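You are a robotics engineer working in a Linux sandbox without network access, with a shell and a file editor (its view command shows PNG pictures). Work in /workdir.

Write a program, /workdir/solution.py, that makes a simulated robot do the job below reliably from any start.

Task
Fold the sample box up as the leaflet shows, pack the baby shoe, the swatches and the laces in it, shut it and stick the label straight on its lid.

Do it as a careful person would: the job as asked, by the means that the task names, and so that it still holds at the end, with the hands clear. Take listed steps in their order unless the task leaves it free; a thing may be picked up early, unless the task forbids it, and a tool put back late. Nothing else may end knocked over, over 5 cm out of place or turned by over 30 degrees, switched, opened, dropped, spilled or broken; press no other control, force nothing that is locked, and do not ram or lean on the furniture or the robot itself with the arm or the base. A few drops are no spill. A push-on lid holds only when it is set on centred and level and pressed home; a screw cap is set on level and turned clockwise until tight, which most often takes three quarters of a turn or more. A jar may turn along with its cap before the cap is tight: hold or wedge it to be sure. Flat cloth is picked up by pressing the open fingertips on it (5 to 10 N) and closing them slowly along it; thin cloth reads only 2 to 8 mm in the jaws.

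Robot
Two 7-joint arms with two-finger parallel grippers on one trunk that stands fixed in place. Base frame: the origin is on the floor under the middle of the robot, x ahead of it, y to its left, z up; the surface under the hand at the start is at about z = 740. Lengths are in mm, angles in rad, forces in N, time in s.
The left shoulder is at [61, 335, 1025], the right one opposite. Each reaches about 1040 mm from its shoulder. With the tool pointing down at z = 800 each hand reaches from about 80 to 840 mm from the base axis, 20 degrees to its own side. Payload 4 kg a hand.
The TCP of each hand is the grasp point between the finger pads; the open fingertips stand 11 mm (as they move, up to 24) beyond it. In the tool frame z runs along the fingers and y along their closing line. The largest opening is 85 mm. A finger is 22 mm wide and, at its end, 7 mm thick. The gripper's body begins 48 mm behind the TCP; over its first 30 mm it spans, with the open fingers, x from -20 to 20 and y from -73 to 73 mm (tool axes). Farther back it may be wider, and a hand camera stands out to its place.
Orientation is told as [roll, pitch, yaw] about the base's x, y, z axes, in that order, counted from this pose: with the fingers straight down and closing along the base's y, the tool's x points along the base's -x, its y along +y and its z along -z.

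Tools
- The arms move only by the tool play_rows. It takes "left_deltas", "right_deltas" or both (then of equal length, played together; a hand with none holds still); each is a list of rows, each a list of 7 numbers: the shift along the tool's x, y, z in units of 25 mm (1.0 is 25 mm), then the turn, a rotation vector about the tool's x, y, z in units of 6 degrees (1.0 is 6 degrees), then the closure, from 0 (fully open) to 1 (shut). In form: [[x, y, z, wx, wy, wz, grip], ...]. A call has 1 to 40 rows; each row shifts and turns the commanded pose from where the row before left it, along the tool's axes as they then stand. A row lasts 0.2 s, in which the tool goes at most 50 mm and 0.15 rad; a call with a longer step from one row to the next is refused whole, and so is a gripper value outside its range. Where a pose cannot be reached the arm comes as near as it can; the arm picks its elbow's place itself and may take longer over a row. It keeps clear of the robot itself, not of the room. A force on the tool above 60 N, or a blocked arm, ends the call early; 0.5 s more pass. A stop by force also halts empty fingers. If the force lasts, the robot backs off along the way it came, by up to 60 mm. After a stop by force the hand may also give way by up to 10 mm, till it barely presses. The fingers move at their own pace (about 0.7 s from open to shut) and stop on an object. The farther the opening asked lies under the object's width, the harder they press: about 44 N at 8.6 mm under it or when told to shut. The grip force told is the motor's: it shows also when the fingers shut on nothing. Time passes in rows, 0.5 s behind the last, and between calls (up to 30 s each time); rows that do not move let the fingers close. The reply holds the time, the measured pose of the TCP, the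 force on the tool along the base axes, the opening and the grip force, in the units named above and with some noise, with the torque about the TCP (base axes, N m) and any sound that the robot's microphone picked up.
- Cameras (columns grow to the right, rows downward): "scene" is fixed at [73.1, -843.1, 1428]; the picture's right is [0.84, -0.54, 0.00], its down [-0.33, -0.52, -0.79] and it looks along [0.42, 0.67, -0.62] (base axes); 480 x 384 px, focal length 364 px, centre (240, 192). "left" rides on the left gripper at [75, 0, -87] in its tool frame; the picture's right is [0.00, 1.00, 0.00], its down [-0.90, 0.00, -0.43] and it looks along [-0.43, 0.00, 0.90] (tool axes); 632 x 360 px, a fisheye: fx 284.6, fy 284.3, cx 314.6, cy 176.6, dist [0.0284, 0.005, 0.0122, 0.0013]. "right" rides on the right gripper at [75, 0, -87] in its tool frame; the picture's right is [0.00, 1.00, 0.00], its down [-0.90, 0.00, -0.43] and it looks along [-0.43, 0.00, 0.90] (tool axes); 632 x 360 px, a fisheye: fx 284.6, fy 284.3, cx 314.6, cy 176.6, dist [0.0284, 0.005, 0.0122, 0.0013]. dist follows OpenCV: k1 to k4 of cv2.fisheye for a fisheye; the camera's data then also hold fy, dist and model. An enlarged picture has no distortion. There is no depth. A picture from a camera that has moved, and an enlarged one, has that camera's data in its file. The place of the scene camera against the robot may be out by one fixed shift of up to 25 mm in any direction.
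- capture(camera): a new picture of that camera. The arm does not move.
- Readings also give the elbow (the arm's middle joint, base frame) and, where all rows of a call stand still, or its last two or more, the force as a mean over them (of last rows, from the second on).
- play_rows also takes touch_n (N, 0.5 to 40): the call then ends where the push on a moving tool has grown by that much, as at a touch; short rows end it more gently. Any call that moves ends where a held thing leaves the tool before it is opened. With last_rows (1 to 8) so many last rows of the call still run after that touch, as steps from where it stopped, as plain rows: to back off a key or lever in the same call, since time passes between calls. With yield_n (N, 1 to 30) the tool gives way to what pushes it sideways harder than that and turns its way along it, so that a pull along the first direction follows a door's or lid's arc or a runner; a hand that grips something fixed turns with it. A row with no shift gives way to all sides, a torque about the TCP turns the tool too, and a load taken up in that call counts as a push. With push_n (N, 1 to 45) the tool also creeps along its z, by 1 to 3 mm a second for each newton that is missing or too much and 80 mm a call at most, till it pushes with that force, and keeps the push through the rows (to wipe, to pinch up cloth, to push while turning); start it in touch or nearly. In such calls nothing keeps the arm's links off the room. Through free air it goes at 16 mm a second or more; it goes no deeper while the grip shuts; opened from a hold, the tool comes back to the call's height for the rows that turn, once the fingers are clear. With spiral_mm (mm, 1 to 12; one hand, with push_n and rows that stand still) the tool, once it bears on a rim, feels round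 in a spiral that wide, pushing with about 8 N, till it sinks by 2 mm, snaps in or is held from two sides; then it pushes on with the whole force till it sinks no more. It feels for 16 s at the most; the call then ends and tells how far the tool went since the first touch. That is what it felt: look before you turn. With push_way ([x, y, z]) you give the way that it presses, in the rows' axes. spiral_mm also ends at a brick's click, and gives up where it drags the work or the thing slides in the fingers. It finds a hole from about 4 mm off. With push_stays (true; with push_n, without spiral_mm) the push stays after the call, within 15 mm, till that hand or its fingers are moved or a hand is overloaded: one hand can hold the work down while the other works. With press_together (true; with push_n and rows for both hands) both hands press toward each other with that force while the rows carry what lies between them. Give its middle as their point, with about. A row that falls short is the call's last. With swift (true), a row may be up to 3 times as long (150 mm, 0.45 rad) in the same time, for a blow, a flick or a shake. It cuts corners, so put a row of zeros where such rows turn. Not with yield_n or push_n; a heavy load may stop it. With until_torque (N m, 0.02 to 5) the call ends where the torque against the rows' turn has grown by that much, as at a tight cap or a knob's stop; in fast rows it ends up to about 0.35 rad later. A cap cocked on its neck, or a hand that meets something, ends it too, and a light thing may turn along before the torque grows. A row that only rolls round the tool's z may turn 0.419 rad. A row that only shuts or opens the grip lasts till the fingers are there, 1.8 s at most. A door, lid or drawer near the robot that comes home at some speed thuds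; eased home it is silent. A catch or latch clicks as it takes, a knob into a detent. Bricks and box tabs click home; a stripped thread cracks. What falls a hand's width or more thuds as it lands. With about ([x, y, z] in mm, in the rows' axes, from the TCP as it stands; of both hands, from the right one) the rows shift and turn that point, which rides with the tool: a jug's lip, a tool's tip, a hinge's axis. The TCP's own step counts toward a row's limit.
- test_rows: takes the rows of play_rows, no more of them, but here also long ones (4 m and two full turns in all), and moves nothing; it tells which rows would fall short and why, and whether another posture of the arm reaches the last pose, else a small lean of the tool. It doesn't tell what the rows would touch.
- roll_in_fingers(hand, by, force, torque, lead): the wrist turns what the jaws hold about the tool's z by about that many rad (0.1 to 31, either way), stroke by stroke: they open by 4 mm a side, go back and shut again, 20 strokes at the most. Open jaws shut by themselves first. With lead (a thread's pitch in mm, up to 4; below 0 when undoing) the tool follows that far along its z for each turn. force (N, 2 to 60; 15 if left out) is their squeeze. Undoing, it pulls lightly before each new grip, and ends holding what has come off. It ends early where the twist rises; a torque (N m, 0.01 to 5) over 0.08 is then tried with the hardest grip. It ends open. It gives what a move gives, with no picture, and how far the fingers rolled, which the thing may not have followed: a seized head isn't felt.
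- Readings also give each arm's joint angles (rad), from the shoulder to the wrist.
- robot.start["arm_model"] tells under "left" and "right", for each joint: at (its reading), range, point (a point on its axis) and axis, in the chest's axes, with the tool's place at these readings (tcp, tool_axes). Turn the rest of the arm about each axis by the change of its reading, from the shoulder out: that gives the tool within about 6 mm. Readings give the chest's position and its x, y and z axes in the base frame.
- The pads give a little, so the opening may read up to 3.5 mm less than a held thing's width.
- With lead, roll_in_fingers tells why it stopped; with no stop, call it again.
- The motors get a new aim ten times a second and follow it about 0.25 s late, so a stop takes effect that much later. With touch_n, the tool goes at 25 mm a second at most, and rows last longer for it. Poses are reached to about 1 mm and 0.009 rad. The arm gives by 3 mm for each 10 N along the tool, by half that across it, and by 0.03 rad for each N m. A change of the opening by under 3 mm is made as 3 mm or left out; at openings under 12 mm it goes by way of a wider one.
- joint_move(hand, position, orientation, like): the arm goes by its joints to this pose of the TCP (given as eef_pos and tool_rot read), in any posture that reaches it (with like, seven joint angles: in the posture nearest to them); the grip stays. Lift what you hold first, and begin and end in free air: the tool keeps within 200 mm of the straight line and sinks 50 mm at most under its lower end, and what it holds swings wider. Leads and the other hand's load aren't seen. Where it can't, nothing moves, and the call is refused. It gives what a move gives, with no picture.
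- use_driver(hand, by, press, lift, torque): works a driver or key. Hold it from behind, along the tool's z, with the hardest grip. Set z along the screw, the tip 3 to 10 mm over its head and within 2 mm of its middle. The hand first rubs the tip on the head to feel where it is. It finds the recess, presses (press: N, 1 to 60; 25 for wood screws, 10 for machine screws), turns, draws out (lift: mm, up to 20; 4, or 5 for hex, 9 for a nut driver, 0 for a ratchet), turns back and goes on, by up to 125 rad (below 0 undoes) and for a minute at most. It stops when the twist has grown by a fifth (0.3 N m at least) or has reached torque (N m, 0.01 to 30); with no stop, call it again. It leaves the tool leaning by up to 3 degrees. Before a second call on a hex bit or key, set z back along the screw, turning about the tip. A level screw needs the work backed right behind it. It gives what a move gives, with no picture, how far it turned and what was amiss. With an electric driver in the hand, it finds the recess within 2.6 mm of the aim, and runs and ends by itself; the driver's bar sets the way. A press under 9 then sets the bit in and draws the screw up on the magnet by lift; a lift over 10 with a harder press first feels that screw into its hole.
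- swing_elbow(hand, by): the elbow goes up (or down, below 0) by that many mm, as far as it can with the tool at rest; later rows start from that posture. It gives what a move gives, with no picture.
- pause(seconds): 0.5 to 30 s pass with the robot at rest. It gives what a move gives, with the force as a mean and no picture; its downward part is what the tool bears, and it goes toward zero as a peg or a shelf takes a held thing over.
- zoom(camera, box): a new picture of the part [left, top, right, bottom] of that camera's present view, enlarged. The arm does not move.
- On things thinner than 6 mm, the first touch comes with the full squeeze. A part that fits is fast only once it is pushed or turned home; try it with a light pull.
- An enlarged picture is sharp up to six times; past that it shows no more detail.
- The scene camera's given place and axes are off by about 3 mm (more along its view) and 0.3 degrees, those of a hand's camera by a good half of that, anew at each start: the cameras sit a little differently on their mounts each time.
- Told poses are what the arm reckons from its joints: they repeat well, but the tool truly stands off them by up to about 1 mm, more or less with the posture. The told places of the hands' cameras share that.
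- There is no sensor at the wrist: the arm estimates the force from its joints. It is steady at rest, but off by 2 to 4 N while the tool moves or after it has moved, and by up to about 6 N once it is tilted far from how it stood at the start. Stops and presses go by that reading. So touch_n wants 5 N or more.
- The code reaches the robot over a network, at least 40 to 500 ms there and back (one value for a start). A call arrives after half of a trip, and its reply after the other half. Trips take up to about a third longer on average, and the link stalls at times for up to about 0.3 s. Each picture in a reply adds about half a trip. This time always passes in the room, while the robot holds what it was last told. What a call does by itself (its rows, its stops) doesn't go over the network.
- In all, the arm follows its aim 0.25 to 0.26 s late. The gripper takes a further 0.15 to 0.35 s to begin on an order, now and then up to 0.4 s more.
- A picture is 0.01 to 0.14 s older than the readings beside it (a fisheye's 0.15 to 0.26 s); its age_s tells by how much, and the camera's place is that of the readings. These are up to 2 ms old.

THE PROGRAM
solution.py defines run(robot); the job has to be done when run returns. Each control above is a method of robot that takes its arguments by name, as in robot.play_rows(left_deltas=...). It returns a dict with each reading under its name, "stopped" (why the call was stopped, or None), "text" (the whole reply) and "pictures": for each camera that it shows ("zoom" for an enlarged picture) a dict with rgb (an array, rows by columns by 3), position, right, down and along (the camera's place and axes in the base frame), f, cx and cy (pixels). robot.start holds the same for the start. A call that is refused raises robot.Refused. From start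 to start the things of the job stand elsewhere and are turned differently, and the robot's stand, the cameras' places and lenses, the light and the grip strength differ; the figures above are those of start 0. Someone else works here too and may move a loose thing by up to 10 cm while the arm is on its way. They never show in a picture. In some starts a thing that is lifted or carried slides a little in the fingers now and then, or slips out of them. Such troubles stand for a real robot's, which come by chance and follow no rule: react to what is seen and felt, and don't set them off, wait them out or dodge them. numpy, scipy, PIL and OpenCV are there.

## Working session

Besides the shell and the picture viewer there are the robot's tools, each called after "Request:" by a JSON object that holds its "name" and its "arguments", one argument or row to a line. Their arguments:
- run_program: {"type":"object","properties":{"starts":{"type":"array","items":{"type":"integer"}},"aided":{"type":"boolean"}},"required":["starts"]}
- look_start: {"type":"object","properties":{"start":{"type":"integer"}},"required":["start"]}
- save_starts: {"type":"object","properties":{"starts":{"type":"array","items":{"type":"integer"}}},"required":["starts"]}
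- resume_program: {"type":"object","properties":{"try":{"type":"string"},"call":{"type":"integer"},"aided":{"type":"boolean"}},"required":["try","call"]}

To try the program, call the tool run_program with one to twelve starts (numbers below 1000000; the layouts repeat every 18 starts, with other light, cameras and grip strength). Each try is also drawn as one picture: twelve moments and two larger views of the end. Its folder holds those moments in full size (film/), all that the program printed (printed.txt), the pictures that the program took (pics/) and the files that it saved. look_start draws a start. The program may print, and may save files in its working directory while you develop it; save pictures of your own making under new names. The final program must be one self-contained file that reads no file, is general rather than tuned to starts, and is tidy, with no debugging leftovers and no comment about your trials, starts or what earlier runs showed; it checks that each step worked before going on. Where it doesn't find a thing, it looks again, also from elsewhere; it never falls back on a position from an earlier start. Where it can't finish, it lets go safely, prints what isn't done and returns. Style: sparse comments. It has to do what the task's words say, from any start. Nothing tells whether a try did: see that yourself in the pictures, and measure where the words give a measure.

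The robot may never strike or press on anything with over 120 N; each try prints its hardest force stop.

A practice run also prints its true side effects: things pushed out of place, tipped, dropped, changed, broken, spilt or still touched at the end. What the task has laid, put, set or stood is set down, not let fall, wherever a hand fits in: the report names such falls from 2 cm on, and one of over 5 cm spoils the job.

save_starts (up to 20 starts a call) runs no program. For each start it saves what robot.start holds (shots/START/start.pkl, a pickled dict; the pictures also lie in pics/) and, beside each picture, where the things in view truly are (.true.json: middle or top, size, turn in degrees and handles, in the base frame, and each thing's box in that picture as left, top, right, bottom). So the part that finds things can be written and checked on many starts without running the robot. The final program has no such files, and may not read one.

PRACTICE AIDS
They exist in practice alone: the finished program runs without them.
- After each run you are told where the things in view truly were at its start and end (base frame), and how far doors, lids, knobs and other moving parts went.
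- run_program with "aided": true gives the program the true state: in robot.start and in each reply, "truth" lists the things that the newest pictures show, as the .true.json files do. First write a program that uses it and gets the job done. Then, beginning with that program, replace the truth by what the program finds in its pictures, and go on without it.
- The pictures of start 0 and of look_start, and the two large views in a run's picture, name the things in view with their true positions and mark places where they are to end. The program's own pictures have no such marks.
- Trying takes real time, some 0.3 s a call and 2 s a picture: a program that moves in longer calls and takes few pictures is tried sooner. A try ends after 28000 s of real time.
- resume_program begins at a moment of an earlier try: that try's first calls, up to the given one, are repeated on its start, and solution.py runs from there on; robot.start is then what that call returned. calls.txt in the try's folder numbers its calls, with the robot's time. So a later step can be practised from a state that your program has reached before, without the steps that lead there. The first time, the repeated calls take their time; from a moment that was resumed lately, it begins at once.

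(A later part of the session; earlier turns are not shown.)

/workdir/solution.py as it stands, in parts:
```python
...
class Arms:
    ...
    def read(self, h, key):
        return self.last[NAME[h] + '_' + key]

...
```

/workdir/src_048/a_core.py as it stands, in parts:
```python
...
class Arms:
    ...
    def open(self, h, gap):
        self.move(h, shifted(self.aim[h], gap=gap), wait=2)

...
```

```bash
cd /workdir; cp tmp/final_097.py solution.py; for d in runs/099_start*; do echo == $d; awk '/^DROP/{p=1} p' $d/log.txt | grep -vE '^box|spot shape|elbow|unw|as was asked|out of reach' | sed -E 's/ e-?[0-9]+ j[-0-9,|]+//g; s/ box[-0-9,\/]+//; s/ d\[[^]]*\]//' | cut -c1-120 | head -34; done
```

```text
== runs/099_start564
DROP baby shoe 0.90 t321 r[4.5 -6.6 132.6] f[-0 -1 -2]
in tray baby shoe 3318 t326
   grip [485.7, -0.4, 760.8, -89.9, -20.0, -0.0, 50.0] 0 7.25 
   spot baby shoe 0.71 (470.5,2.8,-80.0) T(474,2,-81)
   grip [467.4, 20.5, 763.1, -80.0, -2.1, 11.8, 50.0] 12 4.52 
   spot baby shoe 0.49 (471.7,5.9,-80.0) T(474,2,-81)
   grip [468.5, 23.7, 763.1, -80.0, -7.8, -13.6, 50.0] -12 5.74 
gripped t342 r[468.4 23.9 762.4] f[-0 -4 -0] w33.3
set t346 r[25.1 18.2 23.9] f[0 -1 -1] w33.3
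in tray baby shoe 3582 t356
in tray swatches 926 t359
   grip [713.5, -307.4, 743.0, -24.0, 0.0, 0.0, 85.0] 0 104.81 
   grip [713.5, -307.4, 745.3, -24.0, -11.0, 4.9, 85.0] 12 16.17 
   spot swatches 0.97 (713.5,-307.4,-114.0) T(716,-307,-116)
   grip [713.5, -307.4, 745.3, -24.0, -11.0, 4.9, 85.0] 12 16.17 
gripped t373 r[715.1 -307.6 741.2] f[0 -1 2] w66.3
DROP swatches 0.80 t381 r[-29.0 -48.7 114.6] f[1 0 1]
in tray swatches 1702 t384
   grip [431.2, 17.7, 745.8, 0.1, 0.0, 0.0, 85.0] 0 10.50 
   spot swatches 0.71 (429.5,-31.5,-100.0) T(429,-32,-83)
   grip [429.5, -31.5, 750.3, -10.0, -23.6, 4.2, 85.0] 24 -21.15 
in tray swatches 1695 t392
in tray laces 0 t399
   grip [570.2, 400.8, 743.0, 96.0, 0.0, 0.0, 85.0] 0 145.01 
   grip [570.2, 400.8, 743.0, 96.0, 0.0, 0.0, 85.0] 0 60.98 
   spot laces 0.83 (570.0,398.8,6.0) T(569,400,6)
   grip [570.0, 398.8, 743.0, 96.0, 0.0, 0.0, 85.0] 0 58.96 
gripped t413 l[569.9 398.8 736.4] f[1 -0 -0] w75.9
 !! t418 heard: thud
DROP laces 0.15 t420 l[-27.2 212.8 109.1] f[0 -0 -1]
in tray laces 0 t426
   grip [570.0, 398.8, 743.0, 96.0, 0.0, 0.0, 85.0] 0 142.79 
   grip [570.0, 398.8, 743.0, 96.0, 0.0, 0.0, 85.0] 0 58.96 
   spot laces 0.21 (451.7,286.1,60.0) T(436,230,-91)
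== runs/099_start567
DROP baby shoe 0.15 t320 r[3.0 -194.9 133.3] f[-0 1 -0]
in tray baby shoe 0 t328
   grip [268.8, -137.7, 758.0, -104.0, 0.0, 0.0, 70.0] 0 79.30 
   grip [268.8, -137.7, 758.0, -104.0, 0.0, 0.0, 70.0] 0 79.30 
   spot baby shoe 0.06 (400.5,-107.1,10.0) T(466,-153,-85)
   spot baby shoe 0.00 (398.4,-245.9,158.0) T(466,-153,-85)
   spot baby shoe 0.75 (463.2,-163.9,-78.0) T(466,-153,-85)
   grip [459.4, -146.3, 758.0, -258.0, 0.0, 0.0, 70.0] 0 23.36 
   grip [459.4, -146.3, 758.0, -78.0, 0.0, 0.0, 70.0] 0 23.36 
   spot baby shoe 0.73 (464.3,-156.7,-82.0) T(466,-153,-85)
   grip [461.8, -138.9, 758.0, -262.0, 0.0, 0.0, 70.0] 0 20.83 
gripped t362 r[462.9 -138.7 759.0] f[1 -1 2] w32.8
set t374 r[26.5 -17.4 27.4] f[-3 -2 7] w32.5
in tray baby shoe 3460 t393
in tray swatches 891 t397
   grip [581.8, -207.8, 743.0, -100.0, 0.0, 0.0, 85.0] 0 26.02 
   grip [581.8, -207.8, 745.3, -100.0, -2.1, -11.8, 85.0] -12 5.70 
   spot swatches 1.03 (582.2,-205.8,-14.0) T(583,-207,-13)
   grip [582.2, -205.8, 745.3, -104.0, -2.9, -11.6, 85.0] -12 5.41 
gripped t412 r[583.1 -205.2 740.9] f[-1 1 -1] w66.1
 !! t415 heard: thud
 !! t415 stopped in row 11 (right hand): the held thing left the tool; the commanded pose is now the measured one
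DROP swatches 1.00 t419 r[70.7 -265.3 114.9] f[-0 1 0]
in tray swatches 1018 t428
   grip [582.2, -205.8, 743.0, -104.0, 0.0, 0.0, 85.0] 0 23.95 
   grip [582.2, -205.8, 745.3, -104.0, -2.9, -11.6, 85.0] -12 5.41 
   spot swatches 1.09 (546.0,-213.9,10.0) T(547,-214,10)
   grip [546.0, -213.9, 743.0, -80.0, 0.0, 0.0, 85.0] 0 31.19 
   grip [546.0, -213.9, 743.0, -80.0, 0.0, 0.0, 85.0] 0 32.26 
   spot swatches 1.07 (546.0,-213.9,10.0) T(547,-214,10)
   grip [546.0, -213.9, 743.0, -80.0, 0.0, 0.0, 85.0] 0 31.19 
gripped t446 r[545.5 -213.8 738.6] f[-1 -0 0] w66.1
set t457 r[-29.7 -0.8 1.4] f[-1 -0 4] w66.1
in tray swatches 2146 t465
== runs/099_start571
DROP baby shoe 1.00 t306 r[3.8 18.2 134.2] f[1 0 -1]
in tray baby shoe 3497 t312
   grip [481.5, -110.2, 760.8, -93.4, -20.0, 1.2, 50.0] 0 7.25 
   spot baby shoe 0.73 (462.6,-85.3,-88.0) T(466,-87,-88)
   grip [461.9, -67.3, 763.1, -88.0, -0.4, 12.0, 50.0] 12 5.73 
   spot baby shoe 0.47 (463.9,-83.1,-88.0) T(466,-87,-88)
   grip [463.3, -65.1, 763.1, -88.0, -0.4, 12.0, 50.0] 12 4.53 
gripped t327 r[463.3 -64.7 763.1] f[2 -1 1] w32.9
set t330 r[24.5 17.9 27.3] f[-0 0 7] w32.9
in tray baby shoe 3668 t339
in tray swatches 679 t343
   grip [456.7, -431.1, 743.0, -72.0, 0.0, 0.0, 85.0] 0 101.87 
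   grip [456.7, -431.1, 743.0, -72.0, 0.0, 0.0, 85.0] 0 25.74 
   spot swatches 0.93 (457.0,-432.0,-162.0) T(458,-433,-161)
   grip [457.0, -432.0, 743.0, -72.0, 0.0, 0.0, 85.0] 0 24.80 
gripped t357 r[457.9 -431.3 737.3] f[0 -1 0] w66.2
 !! t358 stopped in row 6 (right hand): the held thing left the tool; the commanded pose is now the measured one
DROP swatches 0.90 t363 r[12.9 -326.8 110.4] f[1 -1 1]
in tray swatches 715 t370
   grip [457.0, -432.0, 743.0, -72.0, 0.0, 0.0, 85.0] 0 102.71 
   grip [457.0, -432.0, 743.0, -72.0, 0.0, 0.0, 85.0] 0 24.80 
   spot swatches 0.98 (451.3,-429.9,-160.0) T(453,-431,-160)
   grip [451.3, -429.9, 743.0, -70.0, 0.0, 0.0, 85.0] 0 24.61 
gripped t383 r[451.7 -430.0 739.0] f[1 -1 1] w65.9
set t393 r[-30.2 -0.2 2.3] f[0 1 4] w65.9
in tray swatches 1947 t400
in tray laces 0 t407
   grip [292.0, 190.0, 743.0, 0.0, 0.0, 0.0, 85.0] 0 103.39 
   grip [292.0, 190.0, 743.0, 0.0, 0.0, 0.0, 85.0] 0 48.09 
   spot laces 0.82 (290.0,190.0,90.0) T(290,190,91)
   grip [290.0, 190.0, 743.0, 0.0, 0.0, 0.0, 85.0] 0 49.15 
gripped t421 l[290.5 189.8 736.4] f[3 -2 -1] w75.8
DROP laces 0.80 t428 l[-26.3 50.2 109.0] f[-1 -1 -0]
in tray laces 821 t432
== runs/099_start574
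DROP baby shoe 0.90 t358 r[4.7 -7.3 132.6] f[-0 -1 -1]
in tray baby shoe 3095 t365
   grip [436.3, 79.3, 760.8, -86.9, -20.0, -1.1, 50.0] 0 7.25 
   spot baby shoe 0.67 (424.0,75.4,-68.0) T(427,74,-69)
   grip [417.2, 92.1, 763.1, -68.0, -4.5, 11.1, 50.0] 12 6.09 
   spot baby shoe 0.57 (424.3,78.5,-68.0) T(427,74,-69)
   grip [417.6, 95.2, 763.1, -68.0, -4.5, 11.1, 50.0] 12 6.09 
gripped t384 r[418.0 94.5 763.4] f[-1 -0 0] w32.8
set t387 r[25.4 17.5 27.8] f[-1 -1 5] w32.8
in tray baby shoe 3721 t398
in tray swatches 1027 t403
   grip [593.6, -203.6, 743.0, -60.0, 0.0, 0.0, 85.0] 0 73.13 
   grip [593.6, -203.6, 743.0, -60.0, 0.0, 0.0, 85.0] 0 73.13 
   spot swatches 1.00 (594.1,-204.5,32.0) T(594,-205,33)
   grip [594.1, -204.5, 743.0, -58.0, 0.0, 0.0, 85.0] 0 74.91 
gripped t419 r[594.0 -205.0 738.4] f[-1 -0 -0] w66.1
DROP swatches 0.80 t428 r[-30.9 -50.0 109.2] f[-2 0 -1]
in tray swatches 2245 t432
   grip [381.1, 94.7, 745.8, 3.1, 0.0, 0.0, 85.0] 0 10.50 
   spot swatches 0.83 (383.5,44.5,94.0) T(383,44,90)
   grip [383.5, 44.5, 745.8, 4.0, 0.0, 0.0, 85.0] 0 -22.86 
in tray swatches 2229 t442
in tray laces 0 t451
   grip [502.0, 418.0, 743.0, -2.0, 0.0, 0.0, 85.0] 0 93.35 
   grip [502.0, 418.0, 743.0, -2.0, 0.0, 0.0, 85.0] 0 46.74 
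   spot laces 0.82 (502.0,418.0,86.0) T(503,417,-94)
   grip [502.0, 418.0, 743.0, -4.0, 0.0, 0.0, 85.0] 0 47.33 
gripped t468 l[501.6 418.5 736.2] f[-0 2 -4] w75.9
DROP laces 0.15 t474 l[-27.8 212.7 108.6] f[1 -0 -1] w7.6
in tray laces 0 t484
   grip [502.0, 418.0, 743.0, -4.0, 0.0, 0.0, 85.0] 0 93.30 
   grip [502.0, 418.0, 743.0, -4.0, 0.0, 0.0, 85.0] 0 47.33 
   spot laces 0.37 (376.0,304.0,90.0) T(373,307,-86)
   spot laces 0.76 (374.0,308.0,92.0) T(373,307,-86)
== runs/099_start577
DROP baby shoe 1.00 t291 r[1.8 -17.3 134.5] f[-0 -0 1]
in tray baby shoe 3226 t296
   grip [522.5, 5.1, 760.8, -90.8, -20.0, 0.3, 50.0] 0 7.25 
   spot baby shoe 0.79 (503.7,19.1,94.0) T(503,18,91)
   grip [505.0, 1.2, 760.8, -86.0, -10.0, -0.7, 50.0] 0 4.55 
   spot baby shoe 0.78 (503.7,21.1,94.0) T(503,18,91)
   grip [505.0, 3.2, 760.8, -86.0, -10.0, -0.7, 50.0] 0 4.52 
gripped t310 r[504.8 3.4 760.5] f[1 0 4] w32.7
set t313 r[25.7 -17.8 22.5] f[-0 -1 1] w32.7
in tray baby shoe 3513 t322
in tray swatches 767 t326
   grip [552.8, -244.0, 743.0, -8.0, 0.0, 0.0, 85.0] 0 44.94 
   grip [552.8, -244.0, 743.0, -8.0, 0.0, 0.0, 85.0] 0 18.72 
   spot swatches 0.92 (552.5,-246.0,80.0) T(554,-246,82)
   grip [552.5, -246.0, 743.0, -10.0, 0.0, 0.0, 85.0] 0 16.85 
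gripped t339 r[552.7 -246.3 739.0] f[-0 -0 4] w66.3
DROP swatches 0.90 t346 r[-29.8 -25.8 110.3] f[-0 -1 2]
in tray swatches 1967 t350
   grip [466.5, 23.6, 745.8, -0.6, 0.0, 0.0, 85.0] 0 10.50 
   spot swatches 0.89 (465.7,-2.3,84.0) T(466,-2,83)
   grip [465.7, -2.3, 750.3, -6.0, -23.9, 2.5, 85.0] 24 -11.76 
in tray swatches 1935 t356
in tray laces 0 t363
   grip [346.8, 262.8, 743.0, 80.0, 0.0, 0.0, 85.0] 0 81.57 
   grip [346.8, 262.8, 743.0, 80.0, 0.0, 0.0, 85.0] 0 81.57 
   spot laces 0.82 (346.0,261.0,170.0) T(346,261,169)
   grip [346.0, 261.0, 743.0, 80.0, 0.0, 0.0, 85.0] 0 80.38 
gripped t376 l[346.6 260.5 736.6] f[0 -3 2] w75.9
DROP laces 0.80 t383 l[-26.5 50.1 109.7] f[-1 -3 3]
in tray laces 802 t387
   grip [470.0, 23.9, 762.8, -0.6, 0.0, 0.0, 85.0] 0 10.50 
   spot laces 0.63 (476.0,74.9,76.0) T(475,72,89)
   grip [476.0, 74.9, 765.1, 166.0, 11.6, -2.9, 85.0] 12 -23.52 
in tray laces 796 t393
== runs/099_start580
DROP baby shoe 0.15 t314 r[3.0 -230.2 132.5] f[2 1 1]
in tray baby shoe 0 t323
   grip [348.9, -322.9, 758.0, -130.0, 0.0, 0.0, 70.0] 0 105.63 
   grip [348.9, -322.9, 758.0, -130.0, 0.0, 0.0, 70.0] 0 46.76 
   spot baby shoe 0.09 (450.9,-287.9,4.0) T(474,-236,91)
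   spot baby shoe 0.08 (477.7,-297.4,88.0) T(474,-236,91)
   spot baby shoe 0.72 (476.0,-236.0,92.0) T(474,-236,91)
   grip [476.6, -254.0, 758.0, -268.0, 0.0, 0.0, 70.0] 0 11.34 
   grip [476.6, -254.0, 758.0, -88.0, 0.0, 0.0, 70.0] 0 34.11 
   spot baby shoe 0.62 (475.0,-236.0,92.0) T(474,-236,91)
   grip [475.6, -254.0, 758.0, -268.0, 0.0, 0.0, 70.0] 0 11.65 
gripped t355 r[475.6 -254.4 758.4] f[1 2 2] w33.7
set t369 r[24.9 17.0 22.2] f[-0 0 1] w33.7
in tray baby shoe 3665 t387
in tray swatches 704 t391
   grip [500.3, -303.6, 743.0, -72.0, 0.0, 0.0, 85.0] 0 44.37 
   grip [500.3, -303.6, 743.0, -72.0, 0.0, 0.0, 85.0] 0 29.00 
   spot swatches 1.05 (499.5,-301.8,14.0) T(500,-305,15)
   grip [499.5, -301.8, 743.0, -76.0, 0.0, 0.0, 85.0] 0 29.00 
gripped t404 r[499.5 -302.0 739.2] f[1 2 -0] w66.5
DROP swatches 1.00 t413 r[-31.0 -0.8 110.3] f[0 1 1]
in tray swatches 1924 t418
   grip [438.4, -20.6, 745.8, 0.2, 0.0, 0.0, 85.0] 0 10.50 
   spot swatches 0.82 (439.2,-21.7,84.0) T(440,-23,83)
   grip [439.2, -21.7, 745.8, -6.0, 0.0, 0.0, 85.0] 0 8.16 
gripped t429 r[439.0 -22.5 742.0] f[1 2 1] w66.5
set t432 r[-29.8 0.0 1.8] f[0 0 3] w66.5
in tray swatches 1840 t439
in tray laces 0 t446
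   grip [352.9, 356.7, 743.0, 162.0, 0.0, 0.0, 85.0] 0 178.29 
   grip [352.9, 356.7, 743.0, 162.0, 0.0, 0.0, 85.0] 0 24.00 
   spot laces 0.78 (352.9,356.7,72.0) T(352,358,72)
   grip [352.9, 356.7, 743.0, 162.0, 0.0, 0.0, 85.0] 0 24.00 
gripped t461 l[352.9 356.0 736.8] f[1 -1 1] w76.0
```

```bash
cd /workdir && cmp solution.py tmp/final_097.py && echo same && wc solution.py && python3 -c "import ast;ast.parse(open('solution.py').read())" && grep -n "open(\|truth\|import " solution.py | head -20
```

```text
same
 1482  9797 66075 solution.py
6:import math
7:import re
8:from contextlib import suppress
10:import cv2
11:import numpy as np
12:from scipy.optimize import least_squares
13:from scipy.spatial.transform import Rotation as Rot
```

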